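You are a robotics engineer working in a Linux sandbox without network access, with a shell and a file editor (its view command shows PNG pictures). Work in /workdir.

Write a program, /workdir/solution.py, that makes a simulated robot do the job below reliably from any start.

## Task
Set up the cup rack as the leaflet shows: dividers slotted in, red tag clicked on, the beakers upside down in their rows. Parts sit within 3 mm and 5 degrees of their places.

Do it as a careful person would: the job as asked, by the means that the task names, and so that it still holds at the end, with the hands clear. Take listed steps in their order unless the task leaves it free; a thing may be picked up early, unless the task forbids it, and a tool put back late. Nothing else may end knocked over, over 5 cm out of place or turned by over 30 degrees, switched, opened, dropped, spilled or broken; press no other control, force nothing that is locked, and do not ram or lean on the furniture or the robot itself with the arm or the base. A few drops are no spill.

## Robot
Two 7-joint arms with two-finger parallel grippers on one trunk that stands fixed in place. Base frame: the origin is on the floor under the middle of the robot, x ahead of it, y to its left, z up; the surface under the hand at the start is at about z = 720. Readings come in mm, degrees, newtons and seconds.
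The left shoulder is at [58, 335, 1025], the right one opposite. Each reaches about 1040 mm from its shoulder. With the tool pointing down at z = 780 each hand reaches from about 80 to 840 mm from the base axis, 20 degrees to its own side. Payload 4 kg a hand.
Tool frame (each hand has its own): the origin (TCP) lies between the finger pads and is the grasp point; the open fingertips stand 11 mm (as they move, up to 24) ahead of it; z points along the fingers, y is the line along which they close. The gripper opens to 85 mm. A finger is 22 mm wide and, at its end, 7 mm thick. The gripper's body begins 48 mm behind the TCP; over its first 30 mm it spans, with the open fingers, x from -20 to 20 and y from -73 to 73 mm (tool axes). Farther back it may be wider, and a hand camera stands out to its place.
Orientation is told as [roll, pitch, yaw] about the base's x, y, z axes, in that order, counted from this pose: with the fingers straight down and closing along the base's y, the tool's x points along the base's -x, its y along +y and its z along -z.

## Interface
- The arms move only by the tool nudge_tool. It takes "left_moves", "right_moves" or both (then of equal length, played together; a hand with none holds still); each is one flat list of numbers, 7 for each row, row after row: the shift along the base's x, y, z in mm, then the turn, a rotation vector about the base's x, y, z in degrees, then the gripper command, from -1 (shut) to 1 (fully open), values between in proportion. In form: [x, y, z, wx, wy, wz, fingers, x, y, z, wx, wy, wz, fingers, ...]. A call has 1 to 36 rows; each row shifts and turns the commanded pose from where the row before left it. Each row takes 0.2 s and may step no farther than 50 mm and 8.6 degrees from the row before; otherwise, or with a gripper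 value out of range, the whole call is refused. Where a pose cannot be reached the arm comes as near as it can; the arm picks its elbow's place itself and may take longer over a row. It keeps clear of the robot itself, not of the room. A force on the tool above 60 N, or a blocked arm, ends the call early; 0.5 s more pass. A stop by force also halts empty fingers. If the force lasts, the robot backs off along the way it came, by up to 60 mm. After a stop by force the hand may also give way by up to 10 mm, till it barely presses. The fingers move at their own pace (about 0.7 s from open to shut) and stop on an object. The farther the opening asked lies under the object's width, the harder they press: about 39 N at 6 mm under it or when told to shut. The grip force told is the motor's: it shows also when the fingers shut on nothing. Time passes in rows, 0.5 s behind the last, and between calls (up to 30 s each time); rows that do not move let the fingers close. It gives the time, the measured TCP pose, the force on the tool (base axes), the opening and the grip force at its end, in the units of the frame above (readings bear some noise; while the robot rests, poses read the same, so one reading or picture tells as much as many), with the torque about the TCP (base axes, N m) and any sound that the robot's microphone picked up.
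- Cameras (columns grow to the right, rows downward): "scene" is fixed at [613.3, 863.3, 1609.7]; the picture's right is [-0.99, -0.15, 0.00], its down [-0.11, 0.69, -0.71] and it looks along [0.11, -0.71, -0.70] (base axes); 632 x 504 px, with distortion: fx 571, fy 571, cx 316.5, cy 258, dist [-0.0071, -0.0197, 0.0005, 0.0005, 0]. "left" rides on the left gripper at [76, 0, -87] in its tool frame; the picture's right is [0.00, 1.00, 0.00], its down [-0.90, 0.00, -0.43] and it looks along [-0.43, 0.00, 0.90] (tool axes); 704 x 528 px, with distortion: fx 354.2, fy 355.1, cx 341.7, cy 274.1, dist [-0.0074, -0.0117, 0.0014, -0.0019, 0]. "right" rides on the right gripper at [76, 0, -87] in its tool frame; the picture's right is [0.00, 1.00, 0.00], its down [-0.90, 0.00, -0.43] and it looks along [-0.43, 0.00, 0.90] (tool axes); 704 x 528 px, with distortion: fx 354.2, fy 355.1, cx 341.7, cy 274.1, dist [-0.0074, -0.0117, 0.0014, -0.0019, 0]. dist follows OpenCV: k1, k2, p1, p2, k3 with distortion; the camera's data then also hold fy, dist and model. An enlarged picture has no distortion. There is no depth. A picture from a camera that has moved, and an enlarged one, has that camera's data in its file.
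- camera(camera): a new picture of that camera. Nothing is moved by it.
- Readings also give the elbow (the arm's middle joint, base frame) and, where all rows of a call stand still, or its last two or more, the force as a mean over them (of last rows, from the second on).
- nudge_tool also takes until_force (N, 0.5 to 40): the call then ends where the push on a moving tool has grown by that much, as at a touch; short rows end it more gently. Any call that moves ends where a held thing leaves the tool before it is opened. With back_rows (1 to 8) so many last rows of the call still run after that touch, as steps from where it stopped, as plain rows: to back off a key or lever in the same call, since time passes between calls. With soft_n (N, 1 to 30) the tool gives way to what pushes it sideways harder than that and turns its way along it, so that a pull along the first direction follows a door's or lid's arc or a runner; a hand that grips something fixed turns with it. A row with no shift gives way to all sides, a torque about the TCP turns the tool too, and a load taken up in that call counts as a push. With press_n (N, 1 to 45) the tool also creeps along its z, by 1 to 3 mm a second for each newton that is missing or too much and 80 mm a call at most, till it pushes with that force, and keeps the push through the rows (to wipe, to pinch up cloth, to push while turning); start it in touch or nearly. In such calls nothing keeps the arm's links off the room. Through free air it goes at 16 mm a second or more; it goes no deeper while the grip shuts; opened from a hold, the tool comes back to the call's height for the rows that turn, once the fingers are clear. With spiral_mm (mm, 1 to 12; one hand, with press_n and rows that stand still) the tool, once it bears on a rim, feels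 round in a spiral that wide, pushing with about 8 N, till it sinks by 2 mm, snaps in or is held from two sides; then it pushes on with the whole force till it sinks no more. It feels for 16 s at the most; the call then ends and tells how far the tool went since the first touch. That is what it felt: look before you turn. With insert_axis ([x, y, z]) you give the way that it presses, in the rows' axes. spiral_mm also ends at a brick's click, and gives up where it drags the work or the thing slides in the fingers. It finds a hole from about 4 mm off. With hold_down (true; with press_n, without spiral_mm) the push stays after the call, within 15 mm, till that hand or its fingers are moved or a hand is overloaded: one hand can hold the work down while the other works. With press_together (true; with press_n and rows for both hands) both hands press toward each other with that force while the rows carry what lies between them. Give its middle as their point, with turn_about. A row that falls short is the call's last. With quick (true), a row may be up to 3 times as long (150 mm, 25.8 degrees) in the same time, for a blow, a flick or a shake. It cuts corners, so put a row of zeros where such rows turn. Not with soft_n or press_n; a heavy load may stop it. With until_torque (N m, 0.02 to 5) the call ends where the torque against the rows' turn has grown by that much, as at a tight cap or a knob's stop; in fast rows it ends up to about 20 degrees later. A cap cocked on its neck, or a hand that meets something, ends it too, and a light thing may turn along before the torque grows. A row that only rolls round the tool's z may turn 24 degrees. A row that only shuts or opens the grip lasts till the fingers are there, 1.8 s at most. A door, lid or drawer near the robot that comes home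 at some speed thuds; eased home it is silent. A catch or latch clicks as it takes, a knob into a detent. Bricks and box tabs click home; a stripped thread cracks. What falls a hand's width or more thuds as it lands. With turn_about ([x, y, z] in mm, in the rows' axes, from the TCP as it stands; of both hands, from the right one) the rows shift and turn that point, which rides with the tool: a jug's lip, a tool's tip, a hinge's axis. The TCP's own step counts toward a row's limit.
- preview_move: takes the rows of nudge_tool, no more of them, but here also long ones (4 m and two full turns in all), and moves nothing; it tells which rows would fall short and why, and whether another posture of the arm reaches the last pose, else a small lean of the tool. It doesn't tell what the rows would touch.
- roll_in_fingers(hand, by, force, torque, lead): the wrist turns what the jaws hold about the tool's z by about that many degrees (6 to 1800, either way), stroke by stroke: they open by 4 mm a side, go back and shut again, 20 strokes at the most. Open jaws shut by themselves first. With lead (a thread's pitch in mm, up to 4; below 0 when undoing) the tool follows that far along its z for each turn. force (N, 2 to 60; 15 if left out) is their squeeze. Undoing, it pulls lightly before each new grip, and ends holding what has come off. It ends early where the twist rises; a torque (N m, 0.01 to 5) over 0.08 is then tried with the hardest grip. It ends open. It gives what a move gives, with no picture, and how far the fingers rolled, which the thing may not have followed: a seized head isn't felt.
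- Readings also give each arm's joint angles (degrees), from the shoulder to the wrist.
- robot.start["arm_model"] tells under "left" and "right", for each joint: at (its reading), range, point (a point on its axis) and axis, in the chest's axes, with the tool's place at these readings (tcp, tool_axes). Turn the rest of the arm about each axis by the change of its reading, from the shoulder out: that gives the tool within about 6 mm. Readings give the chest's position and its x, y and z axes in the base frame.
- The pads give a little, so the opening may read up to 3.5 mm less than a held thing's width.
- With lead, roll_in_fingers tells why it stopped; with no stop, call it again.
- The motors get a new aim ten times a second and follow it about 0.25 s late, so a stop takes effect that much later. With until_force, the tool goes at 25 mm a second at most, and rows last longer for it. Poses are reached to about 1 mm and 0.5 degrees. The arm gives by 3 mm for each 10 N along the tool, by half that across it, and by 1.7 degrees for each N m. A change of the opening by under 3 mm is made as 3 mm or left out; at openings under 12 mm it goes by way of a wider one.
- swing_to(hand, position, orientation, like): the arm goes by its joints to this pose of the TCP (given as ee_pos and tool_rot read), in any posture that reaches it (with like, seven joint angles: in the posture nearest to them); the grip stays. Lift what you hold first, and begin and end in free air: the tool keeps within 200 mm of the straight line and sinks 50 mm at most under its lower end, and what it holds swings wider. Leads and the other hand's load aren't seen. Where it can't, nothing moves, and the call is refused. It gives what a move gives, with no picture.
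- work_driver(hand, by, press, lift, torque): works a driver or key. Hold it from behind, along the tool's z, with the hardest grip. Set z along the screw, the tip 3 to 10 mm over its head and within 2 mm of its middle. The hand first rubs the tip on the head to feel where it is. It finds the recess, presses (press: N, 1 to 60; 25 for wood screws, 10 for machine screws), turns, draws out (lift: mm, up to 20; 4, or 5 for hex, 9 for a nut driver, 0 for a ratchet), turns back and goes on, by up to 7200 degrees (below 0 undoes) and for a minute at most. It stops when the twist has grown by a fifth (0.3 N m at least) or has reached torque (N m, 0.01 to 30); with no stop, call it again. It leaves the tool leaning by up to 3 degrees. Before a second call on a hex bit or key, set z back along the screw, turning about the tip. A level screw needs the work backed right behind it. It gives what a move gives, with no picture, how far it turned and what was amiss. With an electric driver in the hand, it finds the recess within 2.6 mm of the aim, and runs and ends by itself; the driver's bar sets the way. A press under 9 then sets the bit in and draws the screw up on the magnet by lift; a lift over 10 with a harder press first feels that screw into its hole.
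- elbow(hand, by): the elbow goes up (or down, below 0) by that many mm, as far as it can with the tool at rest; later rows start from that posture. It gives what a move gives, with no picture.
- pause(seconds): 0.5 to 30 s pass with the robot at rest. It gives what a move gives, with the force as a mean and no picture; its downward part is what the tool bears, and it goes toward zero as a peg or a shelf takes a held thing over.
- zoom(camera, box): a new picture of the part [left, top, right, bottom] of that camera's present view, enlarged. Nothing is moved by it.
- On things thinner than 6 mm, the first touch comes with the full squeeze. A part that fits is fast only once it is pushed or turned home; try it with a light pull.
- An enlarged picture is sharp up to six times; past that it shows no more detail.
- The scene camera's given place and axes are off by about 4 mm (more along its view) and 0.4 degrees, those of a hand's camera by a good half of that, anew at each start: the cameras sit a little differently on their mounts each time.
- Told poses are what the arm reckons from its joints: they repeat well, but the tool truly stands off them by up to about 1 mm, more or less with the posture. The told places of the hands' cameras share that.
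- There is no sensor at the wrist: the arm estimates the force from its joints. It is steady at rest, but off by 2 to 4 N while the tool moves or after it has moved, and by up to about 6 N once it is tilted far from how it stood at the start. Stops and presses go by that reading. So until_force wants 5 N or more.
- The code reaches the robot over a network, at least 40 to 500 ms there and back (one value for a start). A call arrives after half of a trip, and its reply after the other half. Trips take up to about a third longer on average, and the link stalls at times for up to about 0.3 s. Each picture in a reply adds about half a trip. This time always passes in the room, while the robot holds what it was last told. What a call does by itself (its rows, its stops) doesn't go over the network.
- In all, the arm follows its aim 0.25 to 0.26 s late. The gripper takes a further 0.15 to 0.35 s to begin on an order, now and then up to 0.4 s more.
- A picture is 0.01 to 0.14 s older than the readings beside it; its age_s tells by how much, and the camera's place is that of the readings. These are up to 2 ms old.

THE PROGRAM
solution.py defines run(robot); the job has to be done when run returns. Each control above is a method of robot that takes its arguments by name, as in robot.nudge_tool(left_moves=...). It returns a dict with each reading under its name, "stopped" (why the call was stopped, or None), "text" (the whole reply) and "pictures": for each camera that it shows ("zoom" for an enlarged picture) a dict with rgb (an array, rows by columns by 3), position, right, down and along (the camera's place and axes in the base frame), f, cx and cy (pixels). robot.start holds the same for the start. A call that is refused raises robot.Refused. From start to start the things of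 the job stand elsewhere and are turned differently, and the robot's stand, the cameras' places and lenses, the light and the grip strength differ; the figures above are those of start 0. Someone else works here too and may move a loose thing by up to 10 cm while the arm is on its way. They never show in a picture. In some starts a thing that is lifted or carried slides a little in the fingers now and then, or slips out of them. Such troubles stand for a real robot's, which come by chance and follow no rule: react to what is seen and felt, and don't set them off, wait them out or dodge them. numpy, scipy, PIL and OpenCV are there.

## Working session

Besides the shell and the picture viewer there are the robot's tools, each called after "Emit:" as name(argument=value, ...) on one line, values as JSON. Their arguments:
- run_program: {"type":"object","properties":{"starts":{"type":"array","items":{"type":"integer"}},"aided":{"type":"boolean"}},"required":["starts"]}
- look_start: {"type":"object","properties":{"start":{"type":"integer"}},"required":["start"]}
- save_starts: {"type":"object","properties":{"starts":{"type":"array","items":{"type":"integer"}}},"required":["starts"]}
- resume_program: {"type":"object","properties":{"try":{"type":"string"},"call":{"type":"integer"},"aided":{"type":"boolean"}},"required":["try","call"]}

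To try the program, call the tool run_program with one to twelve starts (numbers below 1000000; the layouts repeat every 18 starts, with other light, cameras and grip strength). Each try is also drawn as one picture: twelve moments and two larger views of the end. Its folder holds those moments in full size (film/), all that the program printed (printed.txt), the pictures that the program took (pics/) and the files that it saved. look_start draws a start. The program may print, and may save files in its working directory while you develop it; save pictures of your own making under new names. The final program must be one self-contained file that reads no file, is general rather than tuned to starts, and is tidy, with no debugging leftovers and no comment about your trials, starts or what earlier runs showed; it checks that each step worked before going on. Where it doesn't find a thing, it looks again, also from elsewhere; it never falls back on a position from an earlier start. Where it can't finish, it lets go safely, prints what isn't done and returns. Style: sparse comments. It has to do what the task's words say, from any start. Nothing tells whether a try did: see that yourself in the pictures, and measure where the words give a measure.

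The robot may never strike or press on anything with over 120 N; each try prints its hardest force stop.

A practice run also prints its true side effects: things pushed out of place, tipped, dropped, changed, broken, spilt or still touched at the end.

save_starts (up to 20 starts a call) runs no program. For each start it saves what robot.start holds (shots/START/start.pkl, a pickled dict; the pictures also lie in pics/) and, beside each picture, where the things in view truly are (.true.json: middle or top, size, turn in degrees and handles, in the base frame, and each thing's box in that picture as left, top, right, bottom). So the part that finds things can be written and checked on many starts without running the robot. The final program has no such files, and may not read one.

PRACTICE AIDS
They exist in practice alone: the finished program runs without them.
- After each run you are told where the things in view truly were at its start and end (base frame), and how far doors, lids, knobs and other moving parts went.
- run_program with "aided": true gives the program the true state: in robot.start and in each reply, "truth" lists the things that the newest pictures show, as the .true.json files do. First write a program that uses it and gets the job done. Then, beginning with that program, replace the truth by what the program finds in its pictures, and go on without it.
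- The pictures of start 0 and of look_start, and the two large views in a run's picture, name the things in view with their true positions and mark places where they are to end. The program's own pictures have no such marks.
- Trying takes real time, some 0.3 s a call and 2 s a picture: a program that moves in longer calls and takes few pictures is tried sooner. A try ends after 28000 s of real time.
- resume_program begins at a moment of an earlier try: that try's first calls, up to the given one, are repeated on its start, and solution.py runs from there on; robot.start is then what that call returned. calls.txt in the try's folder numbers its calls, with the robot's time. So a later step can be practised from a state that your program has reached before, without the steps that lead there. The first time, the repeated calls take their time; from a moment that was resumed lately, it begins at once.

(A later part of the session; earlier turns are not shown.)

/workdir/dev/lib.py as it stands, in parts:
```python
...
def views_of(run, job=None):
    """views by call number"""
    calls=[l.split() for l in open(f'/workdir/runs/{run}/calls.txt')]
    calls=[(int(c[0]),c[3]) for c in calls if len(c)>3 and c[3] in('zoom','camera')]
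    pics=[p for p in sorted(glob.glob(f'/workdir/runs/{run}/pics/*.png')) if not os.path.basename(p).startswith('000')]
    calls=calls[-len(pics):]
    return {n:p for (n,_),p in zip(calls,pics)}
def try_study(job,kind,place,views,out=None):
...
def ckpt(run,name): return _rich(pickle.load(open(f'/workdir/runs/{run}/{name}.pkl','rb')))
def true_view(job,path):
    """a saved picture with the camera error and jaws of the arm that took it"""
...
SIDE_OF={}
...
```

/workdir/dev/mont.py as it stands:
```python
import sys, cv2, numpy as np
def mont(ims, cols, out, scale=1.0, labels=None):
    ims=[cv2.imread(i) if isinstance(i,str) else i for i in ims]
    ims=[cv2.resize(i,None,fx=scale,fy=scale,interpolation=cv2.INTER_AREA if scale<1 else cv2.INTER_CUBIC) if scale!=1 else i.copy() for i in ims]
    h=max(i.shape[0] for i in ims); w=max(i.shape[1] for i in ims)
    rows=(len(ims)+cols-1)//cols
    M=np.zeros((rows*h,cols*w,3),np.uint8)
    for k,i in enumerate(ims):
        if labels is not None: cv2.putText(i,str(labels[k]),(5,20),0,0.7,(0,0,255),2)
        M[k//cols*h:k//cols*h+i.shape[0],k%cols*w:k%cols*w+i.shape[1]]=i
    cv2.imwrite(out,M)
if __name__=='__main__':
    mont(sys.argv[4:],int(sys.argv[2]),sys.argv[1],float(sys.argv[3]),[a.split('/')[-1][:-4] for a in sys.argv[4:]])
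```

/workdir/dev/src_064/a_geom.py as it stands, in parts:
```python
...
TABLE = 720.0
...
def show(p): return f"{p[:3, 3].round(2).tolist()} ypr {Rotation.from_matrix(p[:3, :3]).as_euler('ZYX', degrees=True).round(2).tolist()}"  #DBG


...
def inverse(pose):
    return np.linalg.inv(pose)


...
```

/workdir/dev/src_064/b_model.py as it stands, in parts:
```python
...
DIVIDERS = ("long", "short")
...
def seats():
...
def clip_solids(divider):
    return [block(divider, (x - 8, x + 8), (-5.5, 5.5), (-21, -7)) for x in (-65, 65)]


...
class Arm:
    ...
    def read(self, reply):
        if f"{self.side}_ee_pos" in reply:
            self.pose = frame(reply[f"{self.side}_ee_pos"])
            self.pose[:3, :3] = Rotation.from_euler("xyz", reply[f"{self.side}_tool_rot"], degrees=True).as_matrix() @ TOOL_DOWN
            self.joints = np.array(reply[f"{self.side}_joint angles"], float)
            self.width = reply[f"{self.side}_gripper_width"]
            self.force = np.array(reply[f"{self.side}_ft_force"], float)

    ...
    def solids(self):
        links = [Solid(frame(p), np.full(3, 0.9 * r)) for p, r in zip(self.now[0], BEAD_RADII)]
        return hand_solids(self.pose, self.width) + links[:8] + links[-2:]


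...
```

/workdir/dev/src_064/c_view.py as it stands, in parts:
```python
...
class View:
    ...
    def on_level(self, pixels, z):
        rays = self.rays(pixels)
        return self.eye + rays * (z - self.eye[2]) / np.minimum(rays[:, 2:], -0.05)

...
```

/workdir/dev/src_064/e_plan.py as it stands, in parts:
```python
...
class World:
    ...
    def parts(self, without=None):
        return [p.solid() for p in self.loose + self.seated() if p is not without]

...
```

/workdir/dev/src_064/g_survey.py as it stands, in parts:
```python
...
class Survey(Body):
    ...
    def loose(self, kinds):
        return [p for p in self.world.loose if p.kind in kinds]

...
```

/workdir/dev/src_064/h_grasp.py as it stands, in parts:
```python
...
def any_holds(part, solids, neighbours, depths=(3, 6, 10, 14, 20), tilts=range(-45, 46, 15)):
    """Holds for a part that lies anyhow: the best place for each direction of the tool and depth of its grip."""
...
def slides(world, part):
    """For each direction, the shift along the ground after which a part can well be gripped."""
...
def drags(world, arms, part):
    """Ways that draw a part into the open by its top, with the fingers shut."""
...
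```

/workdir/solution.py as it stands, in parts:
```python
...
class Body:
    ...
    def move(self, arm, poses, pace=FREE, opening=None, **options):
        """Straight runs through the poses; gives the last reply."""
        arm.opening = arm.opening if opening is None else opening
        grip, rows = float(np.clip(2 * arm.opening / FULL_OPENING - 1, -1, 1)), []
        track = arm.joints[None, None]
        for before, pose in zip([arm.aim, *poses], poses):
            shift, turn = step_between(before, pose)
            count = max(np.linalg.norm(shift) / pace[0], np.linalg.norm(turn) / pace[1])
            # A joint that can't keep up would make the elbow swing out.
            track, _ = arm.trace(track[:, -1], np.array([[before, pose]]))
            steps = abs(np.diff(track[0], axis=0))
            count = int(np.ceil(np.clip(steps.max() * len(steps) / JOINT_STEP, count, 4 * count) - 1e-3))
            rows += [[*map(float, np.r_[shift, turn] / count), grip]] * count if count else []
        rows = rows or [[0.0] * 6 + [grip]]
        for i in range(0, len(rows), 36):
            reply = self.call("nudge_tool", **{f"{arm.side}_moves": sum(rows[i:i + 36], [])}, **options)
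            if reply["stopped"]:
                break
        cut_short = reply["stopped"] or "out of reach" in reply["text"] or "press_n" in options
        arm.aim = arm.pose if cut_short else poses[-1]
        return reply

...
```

View /workdir/runs/064_start1009/film.png

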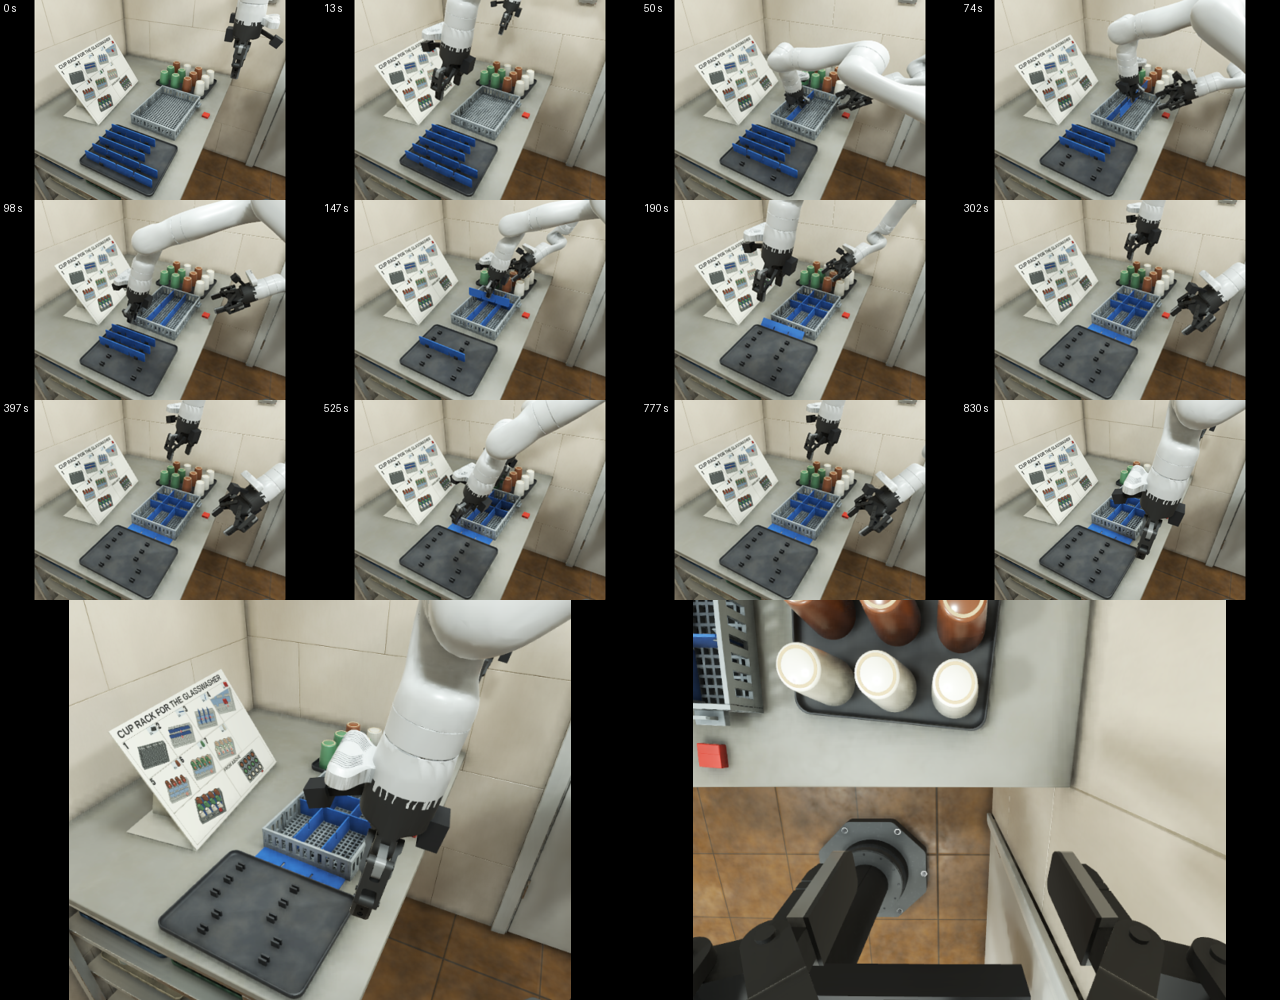

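```bash
cd /workdir && cmp solution.py dev/solution_final_064.py && ls runs/064_start1009 runs/064_start1009/film | tr '\n' ' ' && ls runs/064_start1009/pics/*.png | wc -l && awk '{printf "%s:%s:%s ", $1,$2,$4}' runs/064_start1009/calls.txt | cut -c1-6000 | sed 's/nudge_tool/n/g'
```

```text
runs/064_start1009: calls.txt film film.png pics printed.txt solution.py  runs/064_start1009/film: 00_0s.png 01_13s.png 02_50s.png 03_74s.png 04_98s.png 05_147s.png 06_190s.png 07_302s.png 08_397s.png 09_525s.png 10_777s.png 11_830s.png 94
1:1.1:camera 2:6.4:n 3:6.5:camera 4:7.3:camera 5:12.8:n 6:12.8:camera 7:15.4:n 8:15.4:camera 9:19.9:n 10:20.0:camera 11:21.1:n 12:23.0:n 13:24.4:n 14:25.8:n 15:27.0:n 16:31.5:n 17:37.9:n 18:38.0:camera 19:39.9:zoom 20:42.9:n 21:43.8:n 22:47.8:n 23:48.8:n 24:49.7:n 25:51.3:n 26:52.6:n 27:53.5:n 28:53.6:camera 29:55.6:zoom 30:62.7:n 31:62.8:camera 32:63.8:n 33:65.8:n 34:67.0:n 35:68.5:n 36:69.6:n 37:73.6:n 38:75.1:n 39:75.2:camera 40:77.2:zoom 41:80.1:n 42:80.9:n 43:84.8:n 44:85.8:n 45:86.8:n 46:87.9:n 47:89.2:n 48:90.3:n 49:90.4:camera 50:92.3:zoom 51:98.0:n 52:98.2:camera 53:99.4:n 54:101.3:n 55:102.7:n 56:104.1:n 57:105.3:n 58:108.2:n 59:112.8:n 60:112.9:camera 61:114.9:zoom 62:117.7:n 63:118.4:n 64:122.4:n 65:123.3:n 66:124.3:n 67:125.9:n 68:127.0:n 69:128.0:n 70:128.1:camera 71:130.0:zoom 72:134.7:n 73:134.8:camera 74:136.0:n 75:138.0:n 76:139.2:n 77:140.6:n 78:141.7:n 79:144.7:n 80:146.9:n 81:147.0:camera 82:149.0:zoom 83:151.9:n 84:152.7:n 85:156.7:n 86:157.6:n 87:158.6:n 88:159.8:n 89:160.9:n 90:161.9:n 91:161.9:camera 92:164.0:zoom 93:168.9:n 94:169.0:camera 95:170.8:n 96:172.9:n 97:174.3:n 98:176.4:n 99:177.6:n 100:179.8:n 101:181.2:n 102:182.5:n 103:183.3:n 104:185.2:n 105:185.2:camera 106:190.3:n 107:190.3:camera 108:196.0:n 109:196.0:zoom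 110:201.9:n 111:201.9:zoom 112:214.7:n 113:214.7:zoom 114:242.9:n 115:243.8:n 116:245.2:n 117:249.9:n 118:251.1:n 119:252.2:n 120:253.3:n 121:254.7:n 122:257.4:n 123:257.5:camera 124:262.5:n 125:262.6:camera 126:267.6:n 127:267.6:zoom 128:271.4:n 129:271.5:zoom 130:283.3:n 131:283.4:zoom 132:301.8:n 133:301.9:camera 134:307.2:n 135:307.3:camera 136:312.0:n 137:312.0:zoom 138:315.5:n 139:315.6:zoom 140:326.4:n 141:326.5:zoom 142:347.0:n 143:347.1:camera 144:352.8:n 145:352.8:camera 146:359.0:n 147:359.1:zoom 148:363.1:n 149:363.2:zoom 150:375.9:n 151:375.9:zoom 152:396.8:n 153:396.9:camera 154:401.8:n 155:401.9:camera 156:407.3:n 157:407.3:zoom 158:411.2:n 159:411.2:zoom 160:423.7:n 161:423.8:zoom 162:445.0:n 163:445.1:camera 164:450.4:n 165:450.4:camera 166:456.0:n 167:456.1:zoom 168:460.2:n 169:460.3:zoom 170:472.3:n 171:472.4:zoom 172:495.8:n 173:495.9:camera 174:500.9:n 175:501.0:camera 176:506.1:n 177:506.2:zoom 178:510.2:n 179:510.2:zoom 180:524.6:n 181:524.7:zoom 182:546.0:n 183:546.1:camera 184:551.0:n 185:551.1:camera 186:556.1:n 187:556.2:zoom 188:561.6:n 189:561.7:zoom 190:573.9:n 191:574.0:zoom 192:595.3:n 193:595.4:camera 194:599.9:n 195:600.0:camera 196:605.1:n 197:605.2:zoom 198:610.0:n 199:610.8:n 200:610.8:zoom 201:619.4:n 202:619.4:zoom 203:638.9:n 204:639.0:camera 205:644.0:n 206:644.1:camera 207:649.5:n 208:649.6:zoom 209:653.7:n 210:653.7:zoom 211:659.8:n 212:659.8:zoom 213:682.9:n 214:683.0:camera 215:688.1:n 216:688.2:camera 217:693.7:n 218:693.7:zoom 219:697.7:n 220:697.7:zoom 221:703.9:n 222:704.0:zoom 223:726.9:n 224:726.9:camera 225:732.0:n 226:732.0:camera 227:737.4:n 228:737.5:zoom 229:742.6:n 230:742.7:zoom 231:754.8:n 232:754.9:zoom 233:776.9:n 234:777.0:camera 235:782.0:n 236:782.1:camera 237:787.9:n 238:788.0:zoom 239:792.2:n 240:792.2:zoom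 241:804.1:n 242:804.2:zoom 243:826.2:n 244:830.0:n 
```

```bash
cd /workdir && python3 - <<'EOF'
exec(open('/workdir/dev/lib.py').read())
V=views_of('064_start1009')
os.system('python3 dev/mont.py /tmp/m.png 3 0.7 '+' '.join(V[n] for n in (107,109,111,125,127,129)))
EOF
sed -n '/^def any_holds/,$p' dev/src/h_grasp.py
```

```text
def any_holds(part, solids, neighbours, depths=(3, 6, 10, 14, 20), tilts=range(-45, 46, 15)):
    """Holds for a part that lies anyhow: the best place for each direction of the tool and depth of its grip."""
    body, up, solids = part.solid(np.eye(4)), part.pose[2, :3], solids + [part.solid()]
    skin, middle = body.skin(2), -12 * Z * (part.kind in ROWS)
    for line in closings(part):
        flanks = [skin[body.distance(skin + 3 * k * line) > 2.9] for k in (-1, 1)]
        for y, tilt in itertools.product((line, -line), tilts):
            z, axes = unit(up @ y * y - up), frame(middle)
            axes[:3, :3] = np.c_[np.cross(y, z), y, z] @ frame(turn=tilt * Y)[:3, :3]
            sides = [local(axes, flank) for flank in flanks]
            span = np.vstack(sides)[:, 0]
            for depth in depths:
                options = []
                for slide in np.linspace(span.min() + 4, span.max() - 4, 7):
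                    pads = [side[abs(side[:, 0] - slide) < 9] for side in sides]
                    if not all(map(len, pads)):
                        continue
                    tip = max(pad[:, 2].min() for pad in pads) + depth
                    held = np.vstack([pad[pad[:, 2] < tip] for pad in pads])
                    width = np.ptp(held[:, 1])
                    pose = axes @ frame((slide, held[:, 1].min() + width / 2, tip - fingertip(width)))
                    cost = abs(tilt) / 25 + 2 * abs(line @ up) * (part.kind in ROWS) + 6 / depth
                    cost += (held.mean(0)[[0, 2]] ** 2).sum() / (6 * part.half.max() + 200)
                    for hold in (Hold(pose, width, cost, 13), Hold(pose, width, cost + 0.5, 6)):
                        tool = part.pose @ pose
                        tight = tightness(tool, hold.opening, solids)
                        if tight < np.inf and tightness(backed(tool, 20), hold.opening, solids) < np.inf and alone(tool, hold, neighbours):
                            options.append((hold.cost + tight, hold))
                            break
                if options:
                    yield min(options, key=lambda option: option[0])[1]


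def swivelled(divider, tool):
    """A divider's pose once it has turned between the fingers till its faces lie on the pads."""
    y = tool[:3, 1] * np.copysign(1, tool[:3, 1] @ divider.pose[:3, 1])
    z = unit(np.cross(divider.pose[:3, 0], y))
    pose = frame(divider.place + (tool[:3, 3] - divider.place) @ y * y)
    pose[:3, :3] = np.c_[np.cross(y, z), y, z]
    return raised(pose, divider.outskirts()[:, 2].min() - divider.outskirts(pose)[:, 2].min())


def alike(kind):
    """Turns after which a part looks the same."""
    return [frame(turn=angle * Z) for angle in range(0, 360, 15 if kind in ROWS else 180)]


def between(a, b, share=0.5, long_way=False):
    shift, turn = step_between(a, b)
    if long_way:
        turn = turn - 360 * unit(turn)
    return placed_at(frame(turn=share * turn) @ a, a[:3, 3] + share * shift)


def overhang(part, hold):
    """How far the part may hang below the fingers."""
    return np.linalg.norm(corners(part.kind) - hold.pose[:3, 3], axis=1).max() - 20 if part.stray else 2 * part.half[2]


def aloft(arm, part, pose, hold):
    """The tool's pose when it holds the part high enough over `pose` to cross the rack's rim."""
    tool = raised(pose @ hold.pose, TABLE + RACK_RIM + SAG + 6 - (pose[2, 3] - part.half[2]))
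    return clear_of(arm, tool, 0) if part.kind == "tag" else tool


def delivery(arm, part, goal, hold):
    """The tool's poses well over the goal and at it."""
    return [raised(aloft(arm, part, goal, hold), 25), goal @ hold.pose]


def almost_there(part, goal):
    return part.kind in ROWS and not part.stray and np.linalg.norm(part.place - goal[:3, 3]) < 8


def doorway(world, part, goal):
    """Where a beaker crosses the rack's wall, so that it goes on over the empty cells of its row."""
    (x, _, _), (_, y, _) = local(world.rack, [part.place, goal[:3, 3]])
    return apply(world.rack, (np.clip(x, -RACK_HALF[0], RACK_HALF[0]), y, 0))


def hold_costs(world, part):
    """A function that tells what it costs an arm to have the part at a pose in a hold."""
    solids, known = world.solids(part), {}

    def cost_at(arm, pose, hold):
        tool = pose @ hold.pose
        facing = unit(tool[:2, 0]) @ unit(tool[:2, 3] - arm.shoulder[:2]) if part.kind in ROWS and pose[2, 2] > 0.99 else 1.0
        if facing < 0.6 or not in_reach(arm, [tool, raised(tool, 50)]):
            return np.inf
        key = tool.round(2).tobytes()
        if key not in known:
            known[key] = tightness(tool, hold.opening, solids) if not part.stray or alone(tool, hold, world.parts(part)) else np.inf
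        return known[key] + 3 * (1 - facing)

    return cost_at


def transfers(world, arms, part, goals, choices):
    """Ways that bring the part to one of the goals: over it, at it, aloft, halfway, over the goal, at the goal."""
    cost_at, ways, spans = hold_costs(world, part), [], [np.linalg.norm(part.place - arm.shoulder) for arm in arms]
    for (arm, span), hold in itertools.product(zip(arms, spans), choices):
        grasp = part.pose @ hold.pose
        cost = hold.cost + cost_at(arm, part.pose, hold) + (span - min(spans)) / 60
        cost += 3 * sum(np.dot(apart(grasp, failed), (1, 0.5)) < 9 for failed in world.tried)
        for extra, goal in goals if cost < np.inf else []:
            total = cost + extra + cost_at(arm, goal, hold)
            if total == np.inf:
                continue
            up, over = aloft(arm, part, part.pose, hold), aloft(arm, part, goal, hold)
            if part.stray:
                up, halfway = (clear_of(arm, pose @ hold.pose, overhang(part, hold)) for pose in (part.pose, goal))
                routes = [(up, halfway, up if goal is part.pose else over)]
            elif almost_there(part, goal):
                routes = [(raised(grasp, 7), raised(grasp, 7), raised(goal @ hold.pose, 7))]
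            else:
                aside = (doorway(world, part, goal) - (part.place + goal[:3, 3]) / 2) * [1, 1, 0] * (part.kind in ROWS)
                halfways = [frame(aside) @ between(up, over, long_way=long) for long in (False, True)[:1 + (apart(up, over)[1] > 120)]]
                routes = [(up, lifted(halfway) if part.kind == "tag" else halfway, over) for halfway in halfways]
            start = clear_of(arm, backed(grasp, 40), 0)
            ways += [Way(arm, [start, grasp, *route, goal @ hold.pose], total, (part, goal, hold)) for route in routes]
    return ways


def sweep(points, poses):
    """Where points of the tool's frame pass on straight runs between the poses."""
    return np.vstack([apply(between(a, b, t), points) for a, b in zip(poses, poses[1:]) for t in np.linspace(0, 1, 20)])


def held_skin(part, hold):
    return apply(inverse(hold.pose), part.solid(np.eye(4)).skin(7))


def headroom(world, part, hold, poses):
    """How much higher than these poses the part has to be carried to pass everything."""
    solids = world.solids(part)
    swept = np.vstack([sweep(held_skin(part, hold), poses) - SAG * Z, sweep(hand_skin(round(hold.width))[::5], poses)])
    swept = swept[swept[:, 2] < HIGH]
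    return next((rise for rise in (0, 10, 20) if not len(swept) or clearance(swept + rise * Z, solids).min() > 5.5), 30)


def takings(world, giver, taker, part, goals):
    """Holds with their costs, the most useful sort first: those with which the taker can put the part in."""
    cost_at, choices = hold_costs(world, replace(part, stray=False)), holds(part.kind)
    options, best = [], {}
    for hold in choices:
        paths = [(hold.cost + cost_at(taker, goal, hold), hold, delivery(taker, part, goal, hold)) for goal in goals]
        options += sorted((p for p in paths if p[0] < np.inf and in_reach(taker, p[2])), key=lambda p: p[0])[:2]
    for (cost, hold, _), effort in zip(options, ease(world, taker, giver, [p[2] for p in options]) if options else []):
        best[hold] = min(cost + effort, best.get(hold, np.inf))
    yield [(cost, hold) for hold, cost in best.items() if cost < np.inf]
    for sort in passing_holds(part.kind):
        yield [(hold.cost, hold) for hold in sort]


def meeting(world, giver, taker, part, hold, goals, rng):
    """The pose in the air at which a part is best handed over, the taker's hold, and the pose from which it looks."""
    giving = hand_solids(hold.pose, hold.opening)
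    places = [between(world.rack, frame((450, 0, TABLE)), share)[:3, 3] for share in (0.25, 0.6, 1.0)]
    # A hand's camera would see a divider edge on if it came straight.
    asides = [frame(turn=angle * X) @ frame(-130 * Z) for angle in ((-30, 30) if part.kind in DIVIDERS else [0])]
    for choices in takings(world, giver, taker, part, goals):
        options = []
        for cost, taking in choices:
            hand = apply(taking.pose, hand_skin(round(taking.opening + 12)))
            if clearance(np.vstack([hand, hand - 30 * taking.pose[:3, 2]])[::3], giving).min() < 9:
                continue
            cost += max(0.0, np.degrees(np.arccos(np.clip(taking.pose[:3, 2] @ hold.pose[:3, 2], -1, 1))) - 130) / 3
            across = unit(taking.pose[:3, 2] - hold.pose[:3, 2])
            ahead = unit(taking.pose[:3, 2] + hold.pose[:3, 2] + 0.05 * np.cross(across, hold.pose[:3, 0] + hold.pose[:3, 1]))
            for place, pitch, yaw in itertools.product(places, range(0, 91, 30), (-30, 0, 30)):
                wanted = frame(turn=(yaw + heading(place)) * Z) @ frame(turn=-pitch * Y)
                pose = frame(place)
                pose[:3, :3] = Rotation.align_vectors([wanted[:3, 1] * np.sign(giver.shoulder[1]), -wanted[:3, 2]], [across, ahead])[0].as_matrix()
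                pose = lifted(pose @ hold.pose, giver.hanging) @ inverse(hold.pose)
                for aside in asides:
                    path = [pose @ taking.pose @ aside, pose @ taking.pose]
                    if in_reach(giver, [pose @ hold.pose]) and in_reach(taker, path):
                        options.append((cost + abs(pitch - 30) / 60 + abs(yaw) / 60, pose, taking, path))
        options = sorted(options, key=lambda option: option[0] + 2.5 * rng.random())[:250]
        if options:
            costs, poses, _, paths = zip(*options)
            retreats = [[pose @ hold.pose, pose @ hold.pose @ frame(-110 * Z)] for pose in poses]
            costs = costs + ease(world, giver, taker, retreats) + ease(world, taker, giver, paths)
            if costs.min() < np.inf:
                _, pose, taking, path = options[costs.argmin()]
                return pose, taking, path[0]
    raise Trouble("it can't be handed over")


def slides(world, part):
    """For each direction, the shift along the ground after which a part can well be gripped."""
    solids, core = world.solids(part), replace(part.solid(), half=np.maximum(part.half - 4, 0.01)).skin(5)
    room, face = np.clip(clearance(core, solids).min(), -0.3, 1) - 1.2, part.pose[:3, 1]
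    for way in ring(8) @ frame(turn=heading(part.pose[:3, part.half.argmax()]) * Z)[:3, :3].T:
        if part.kind in DIVIDERS and abs(face[2]) > 0.6:
            # One that leans goes up its own slope.
            way = way + max(0.0, -face @ way / face[2]) * Z
        shifts = []
        for far in range(20, 181, 20):
            moved = replace(part, pose=frame(far * way) @ part.pose)
            swept = np.vstack([core + (far - back) * way for back in range(0, 20, 4)])
            if len(shifts) == 2 or world.afield(moved.place) > max(35, world.afield(part.place)) or clearance(swept, solids).min() < room:
                break
            if any(tightness(moved.pose @ h.pose, h.opening + 8, solids) < 2.5 for h in any_holds(moved, solids, world.parts(part), (3, 10), [0])):
                shifts.append(far * way)
        yield from shifts[-1:]


def drags(world, arms, part):
    """Ways that draw a part into the open by its top, with the fingers shut."""
    solids, skin, ways = world.solids(part), part.solid().skin(4), []
    for shift in slides(world, part):
        # Drawn towards the robot it stays clear of what stands behind.
        effort = (1.5 * np.linalg.norm(shift) + shift @ unit(part.place * [1, 1, 0])) / 40
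        effort += sum(2 * (unit(shift) @ earlier) ** 4 + unit(shift) @ earlier for earlier in world.drawn)
        for ahead, towards, tilt in itertools.product((0, 0.4), range(0, 360, 45), (0, 20)):
            spot = part.place + ahead * np.ptp(skin @ unit(shift)) / 2 * unit(shift)
            near = skin[np.linalg.norm((skin - spot)[:, :2], axis=1) < 10]
            touch = pinch((*spot[:2], near[:, 2].max(initial=TABLE) + 11 * np.sin(np.radians(tilt))), towards, tilt, 0)
            cost = max(tightness(frame(share * shift) @ touch, 0, solids) for share in (0, 0.5, 1)) + tilt / 20 - ahead
            if len(near) and cost < np.inf:
                ways += [Way(arm, [clear_of(arm, raised(touch, 40), 0), touch, frame(shift) @ touch], cost + effort) for arm in arms]
    return ways
```

View /tmp/m.png

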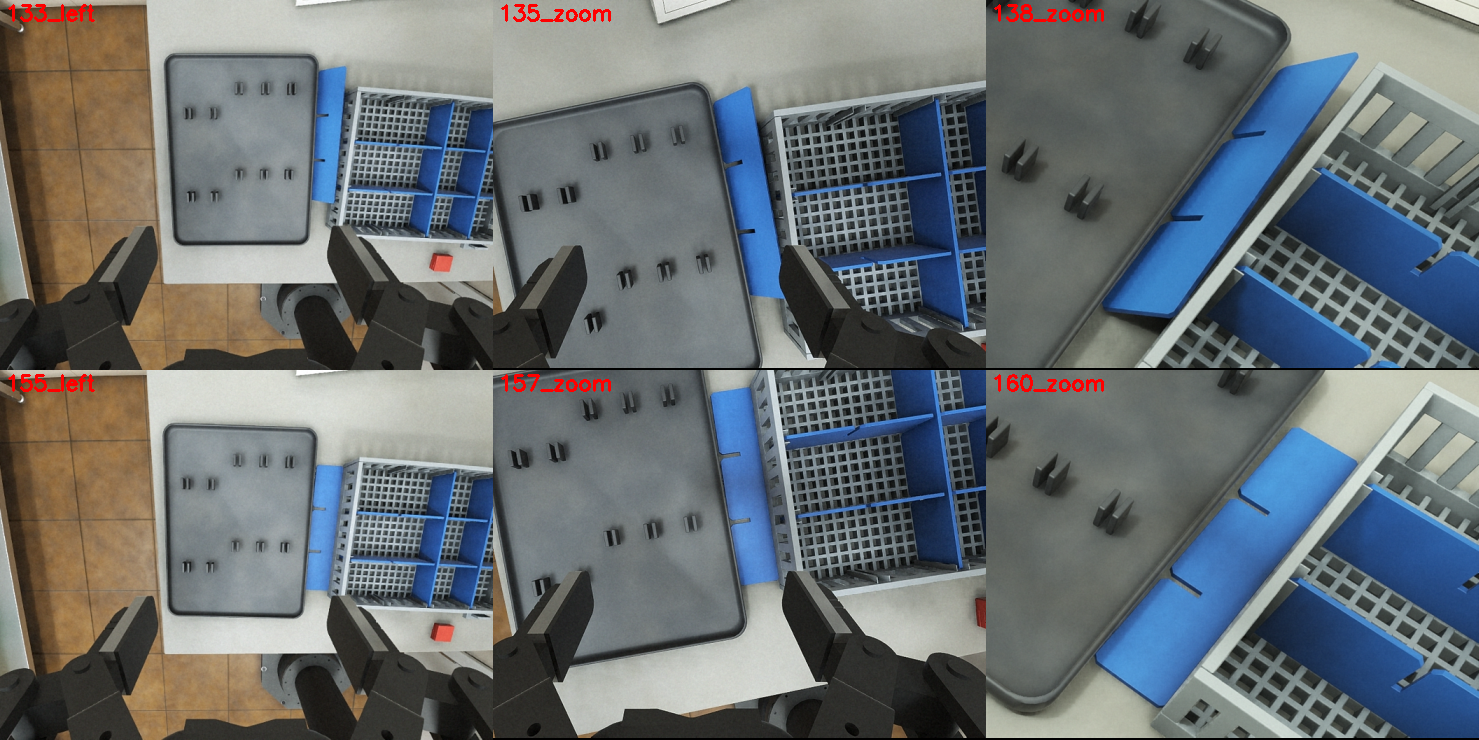

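```bash
cd /workdir && python3 dev/build.py 'UNTIL="left short divider"' 'PATIENCE=3' && sed -n '1,30p;64,112p' dev/src/h_grasp.py && grep -n "def tightness" -B12 -A14 dev/src/*.py | head -70
```

```text
2614 lines


# ---------------------------------------------------------------- grips

# Room left under a carried part for sliding and swinging in the fingers.
SAG = 17.0


@dataclass(eq=False)
class Hold:
    """The tool's pose in a part's frame, the part's width there, and how much wider the fingers come."""
    pose: np.ndarray
    width: float
    cost: float
    spare: float = 11.0

    @property
    def opening(self):
        return max(20.0, self.width + self.spare)

    @property
    def squeeze(self):
        return max(0.0, self.width - 10)


def pinch(tip, towards, tilt, width):
    """The tool's pose with the middle of its fingertips at `tip` when it is open by this width."""
    return tool_pose(tip, towards, tilt) @ frame(-fingertip(width) * Z)




def tightness(pose, opening, solids):
    gap = hand_gap(pose, opening, solids)
    return np.inf if gap < 1.2 else 4 / gap


def alone(pose, hold, neighbours):
    """Whether the fingers shut without catching a neighbour."""
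    return all(hand_gap(pose, width, neighbours) > 0.8 for width in (hold.width, (hold.width + hold.opening) / 2))


def backed(tool, by):
    """The tool drawn back along its pads, as nearly upwards as they allow."""
    _, y, z = tool[:3, :3].T
    return frame(by * unit(Z - y[2] * y - abs(y[2]) * z)) @ tool


def closings(part):
    """Lines in a part's frame along which fingers that come from above can close on it."""
    up = part.pose[2, :3]
    if part.kind in ROWS and abs(up[2]) > 0.87:
        lines = list(ring(12)[:6])
    elif part.kind in ROWS:
        lines = [apply(frame(turn=roll * Z), unit(np.cross(Z, up))) for roll in (0, -18, 18, -35, 35)]
    elif part.kind in DIVIDERS:
        level = unit(np.cross(X, up))
        lines = [Y, Z] + [level] * bool(0.8 < abs(level[2]) < 0.995)
    else:
        lines = [X, Y, Z]
    return [line for line in lines if abs(line @ up) < 0.85]


def any_holds(part, solids, neighbours, depths=(3, 6, 10, 14, 20), tilts=range(-45, 46, 15)):
    """Holds for a part that lies anyhow: the best place for each direction of the tool and depth of its grip."""
    body, up, solids = part.solid(np.eye(4)), part.pose[2, :3], solids + [part.solid()]
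    skin, middle = body.skin(2), -12 * Z * (part.kind in ROWS)
    for line in closings(part):
        flanks = [skin[body.distance(skin + 3 * k * line) > 2.9] for k in (-1, 1)]
        for y, tilt in itertools.product((line, -line), tilts):
            z, axes = unit(up @ y * y - up), frame(middle)
            axes[:3, :3] = np.c_[np.cross(y, z), y, z] @ frame(turn=tilt * Y)[:3, :3]
            sides = [local(axes, flank) for flank in flanks]
            span = np.vstack(sides)[:, 0]
            for depth in depths:
                options = []
                for slide in np.linspace(span.min() + 4, span.max() - 4, 7):
                    pads = [side[abs(side[:, 0] - slide) < 9] for side in sides]
                    if not all(map(len, pads)):
dev/src/h_grasp.py-54-        return [[replace(hold, pose=FLIP @ hold.pose) for hold in holds(kind)], holds(kind)]
dev/src/h_grasp.py-55-
dev/src/h_grasp.py-56-    def sides(*levels):
dev/src/h_grasp.py-57-        return [Hold(frame(level * Z, towards * Z) @ frame(turn=90 * Y) @ pinch(-12 * Z, 0, 0, 52), 52 - 2 * TAPER * level, 0.0)
dev/src/h_grasp.py-58-                for level, towards in grid(levels, range(0, 360, 15))]
dev/src/h_grasp.py-59-
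dev/src/h_grasp.py-60-    # The hands can't well point straight at each other.
dev/src/h_grasp.py-61-    bottoms = [Hold(pinch(17 * Z, towards, 32, 47.5), 47.5, 0.0) for towards in range(0, 360, 15)]
dev/src/h_grasp.py-62-    mouths = [Hold(FLIP @ pinch(20 * Z, towards, 32, 56), 56, 0.0) for towards in range(0, 360, 15)]
dev/src/h_grasp.py-63-    return [mouths, sides(-12, -2), bottoms, sides(19)]
dev/src/h_grasp.py-64-
dev/src/h_grasp.py-65-
dev/src/h_grasp.py:66:def tightness(pose, opening, solids):
dev/src/h_grasp.py-67-    gap = hand_gap(pose, opening, solids)
dev/src/h_grasp.py-68-    return np.inf if gap < 1.2 else 4 / gap
dev/src/h_grasp.py-69-
dev/src/h_grasp.py-70-
dev/src/h_grasp.py-71-def alone(pose, hold, neighbours):
dev/src/h_grasp.py-72-    """Whether the fingers shut without catching a neighbour."""
dev/src/h_grasp.py-73-    return all(hand_gap(pose, width, neighbours) > 0.8 for width in (hold.width, (hold.width + hold.opening) / 2))
dev/src/h_grasp.py-74-
dev/src/h_grasp.py-75-
dev/src/h_grasp.py-76-def backed(tool, by):
dev/src/h_grasp.py-77-    """The tool drawn back along its pads, as nearly upwards as they allow."""
dev/src/h_grasp.py-78-    _, y, z = tool[:3, :3].T
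dev/src/h_grasp.py-79-    return frame(by * unit(Z - y[2] * y - abs(y[2]) * z)) @ tool
dev/src/h_grasp.py-80-
```

Emit:
run_program(starts=[1009], aided=true)

```text
start 1009: the program ran to its end; ended at 225 s after 115 calls; force stops 0; side effects: none; picture: runs/065_start1009/film.png
truly, at the start (base frame, mm): 
truly, at the end (base frame, mm): 
not done: red tag, brown beaker 1, brown beaker 2, brown beaker 3, brown beaker 4, green beaker 1, green beaker 2, green beaker 3, green beaker 4, white beaker 1, white beaker 2, white beaker 3, white beaker 4
```

```bash
cd /workdir && ls runs/065_start1009/*.pkl; cat > /tmp/t3.py <<'EOF'
exec(open('/workdir/dev/lib.py').read())
job=ckpt('065_start1009',os.path.basename(sorted(glob.glob('/workdir/runs/065_start1009/state_*.pkl'))[-1])[:-4])
w=job.world
print([(s.name,s.filled) for s in w.seats[:6]])
old=[p for p in w.loose if p.kind=='short'][0]; w.loose.remove(old); w.clips+=clip_solids(old.pose)
V=views_of('064_start1009')
for ns in ((109,111,113),(127,129,131)):
    for n in ns: SIDE_OF[V[n]]='left'
    views=[true_view(job,V[n]) for n in ns]
    c=views[0].on_level([views[0].middle],TABLE+10)[0]
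    p=try_study(job,'short',c,views)
    print('rack-local',show(inverse(w.rack)@p.pose),'tray',show(inverse(w.rack)@w.trays[DIVIDERS]))
    pickle.dump(p.pose,open(f'/tmp/p{ns[0]}.pkl','wb'))
    w.loose.append(p)
    t=time.time()
    print('holds',len(list(any_holds(p,w.solids(p),w.parts(p)))))
    sl=list(slides(w,p)); print('slides',np.round(sl),time.time()-t)
    d=drags(w,job.arms,p); print('drags',len(d))
    w.loose.remove(p)
EOF
python3 /tmp/t3.py 2>&1 | grep -v "study\|^     \["
```

```text
runs/065_start1009/state_008.pkl
runs/065_start1009/state_029.pkl
runs/065_start1009/state_051.pkl
runs/065_start1009/state_073.pkl
runs/065_start1009/state_092.pkl
[('back long divider', np.True_), ('front long divider', np.True_), ('right short divider', np.True_), ('middle short divider', np.True_), ('left short divider', False), ('red tag', False)]
  => ('short', '[757.04, 200.34, 736.17] ypr [179.15, -0.11, -45.52]', True)
rack-local [-163.51, 38.44, 16.03] ypr [-87.6, -0.26, -45.61] tray [-295.1, 3.23, -0.47] ypr [93.39, 0.15, 0.09]
holds 32
slides [[-100.    1.    0.]
 [  40.   -1.    0.]] 10.102636814117432
drags 86
  => ('short', '[720.38, 200.23, 721.5] ypr [176.97, 0.0, -90.0]', True)
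rack-local [-161.34, 1.8, 1.46] ypr [-89.78, -0.15, -90.09] tray [-295.1, 3.23, -0.47] ypr [93.39, 0.15, 0.09]
holds 0
slides [[100.  -5.   0.]] 4.873895168304443
drags 12
```

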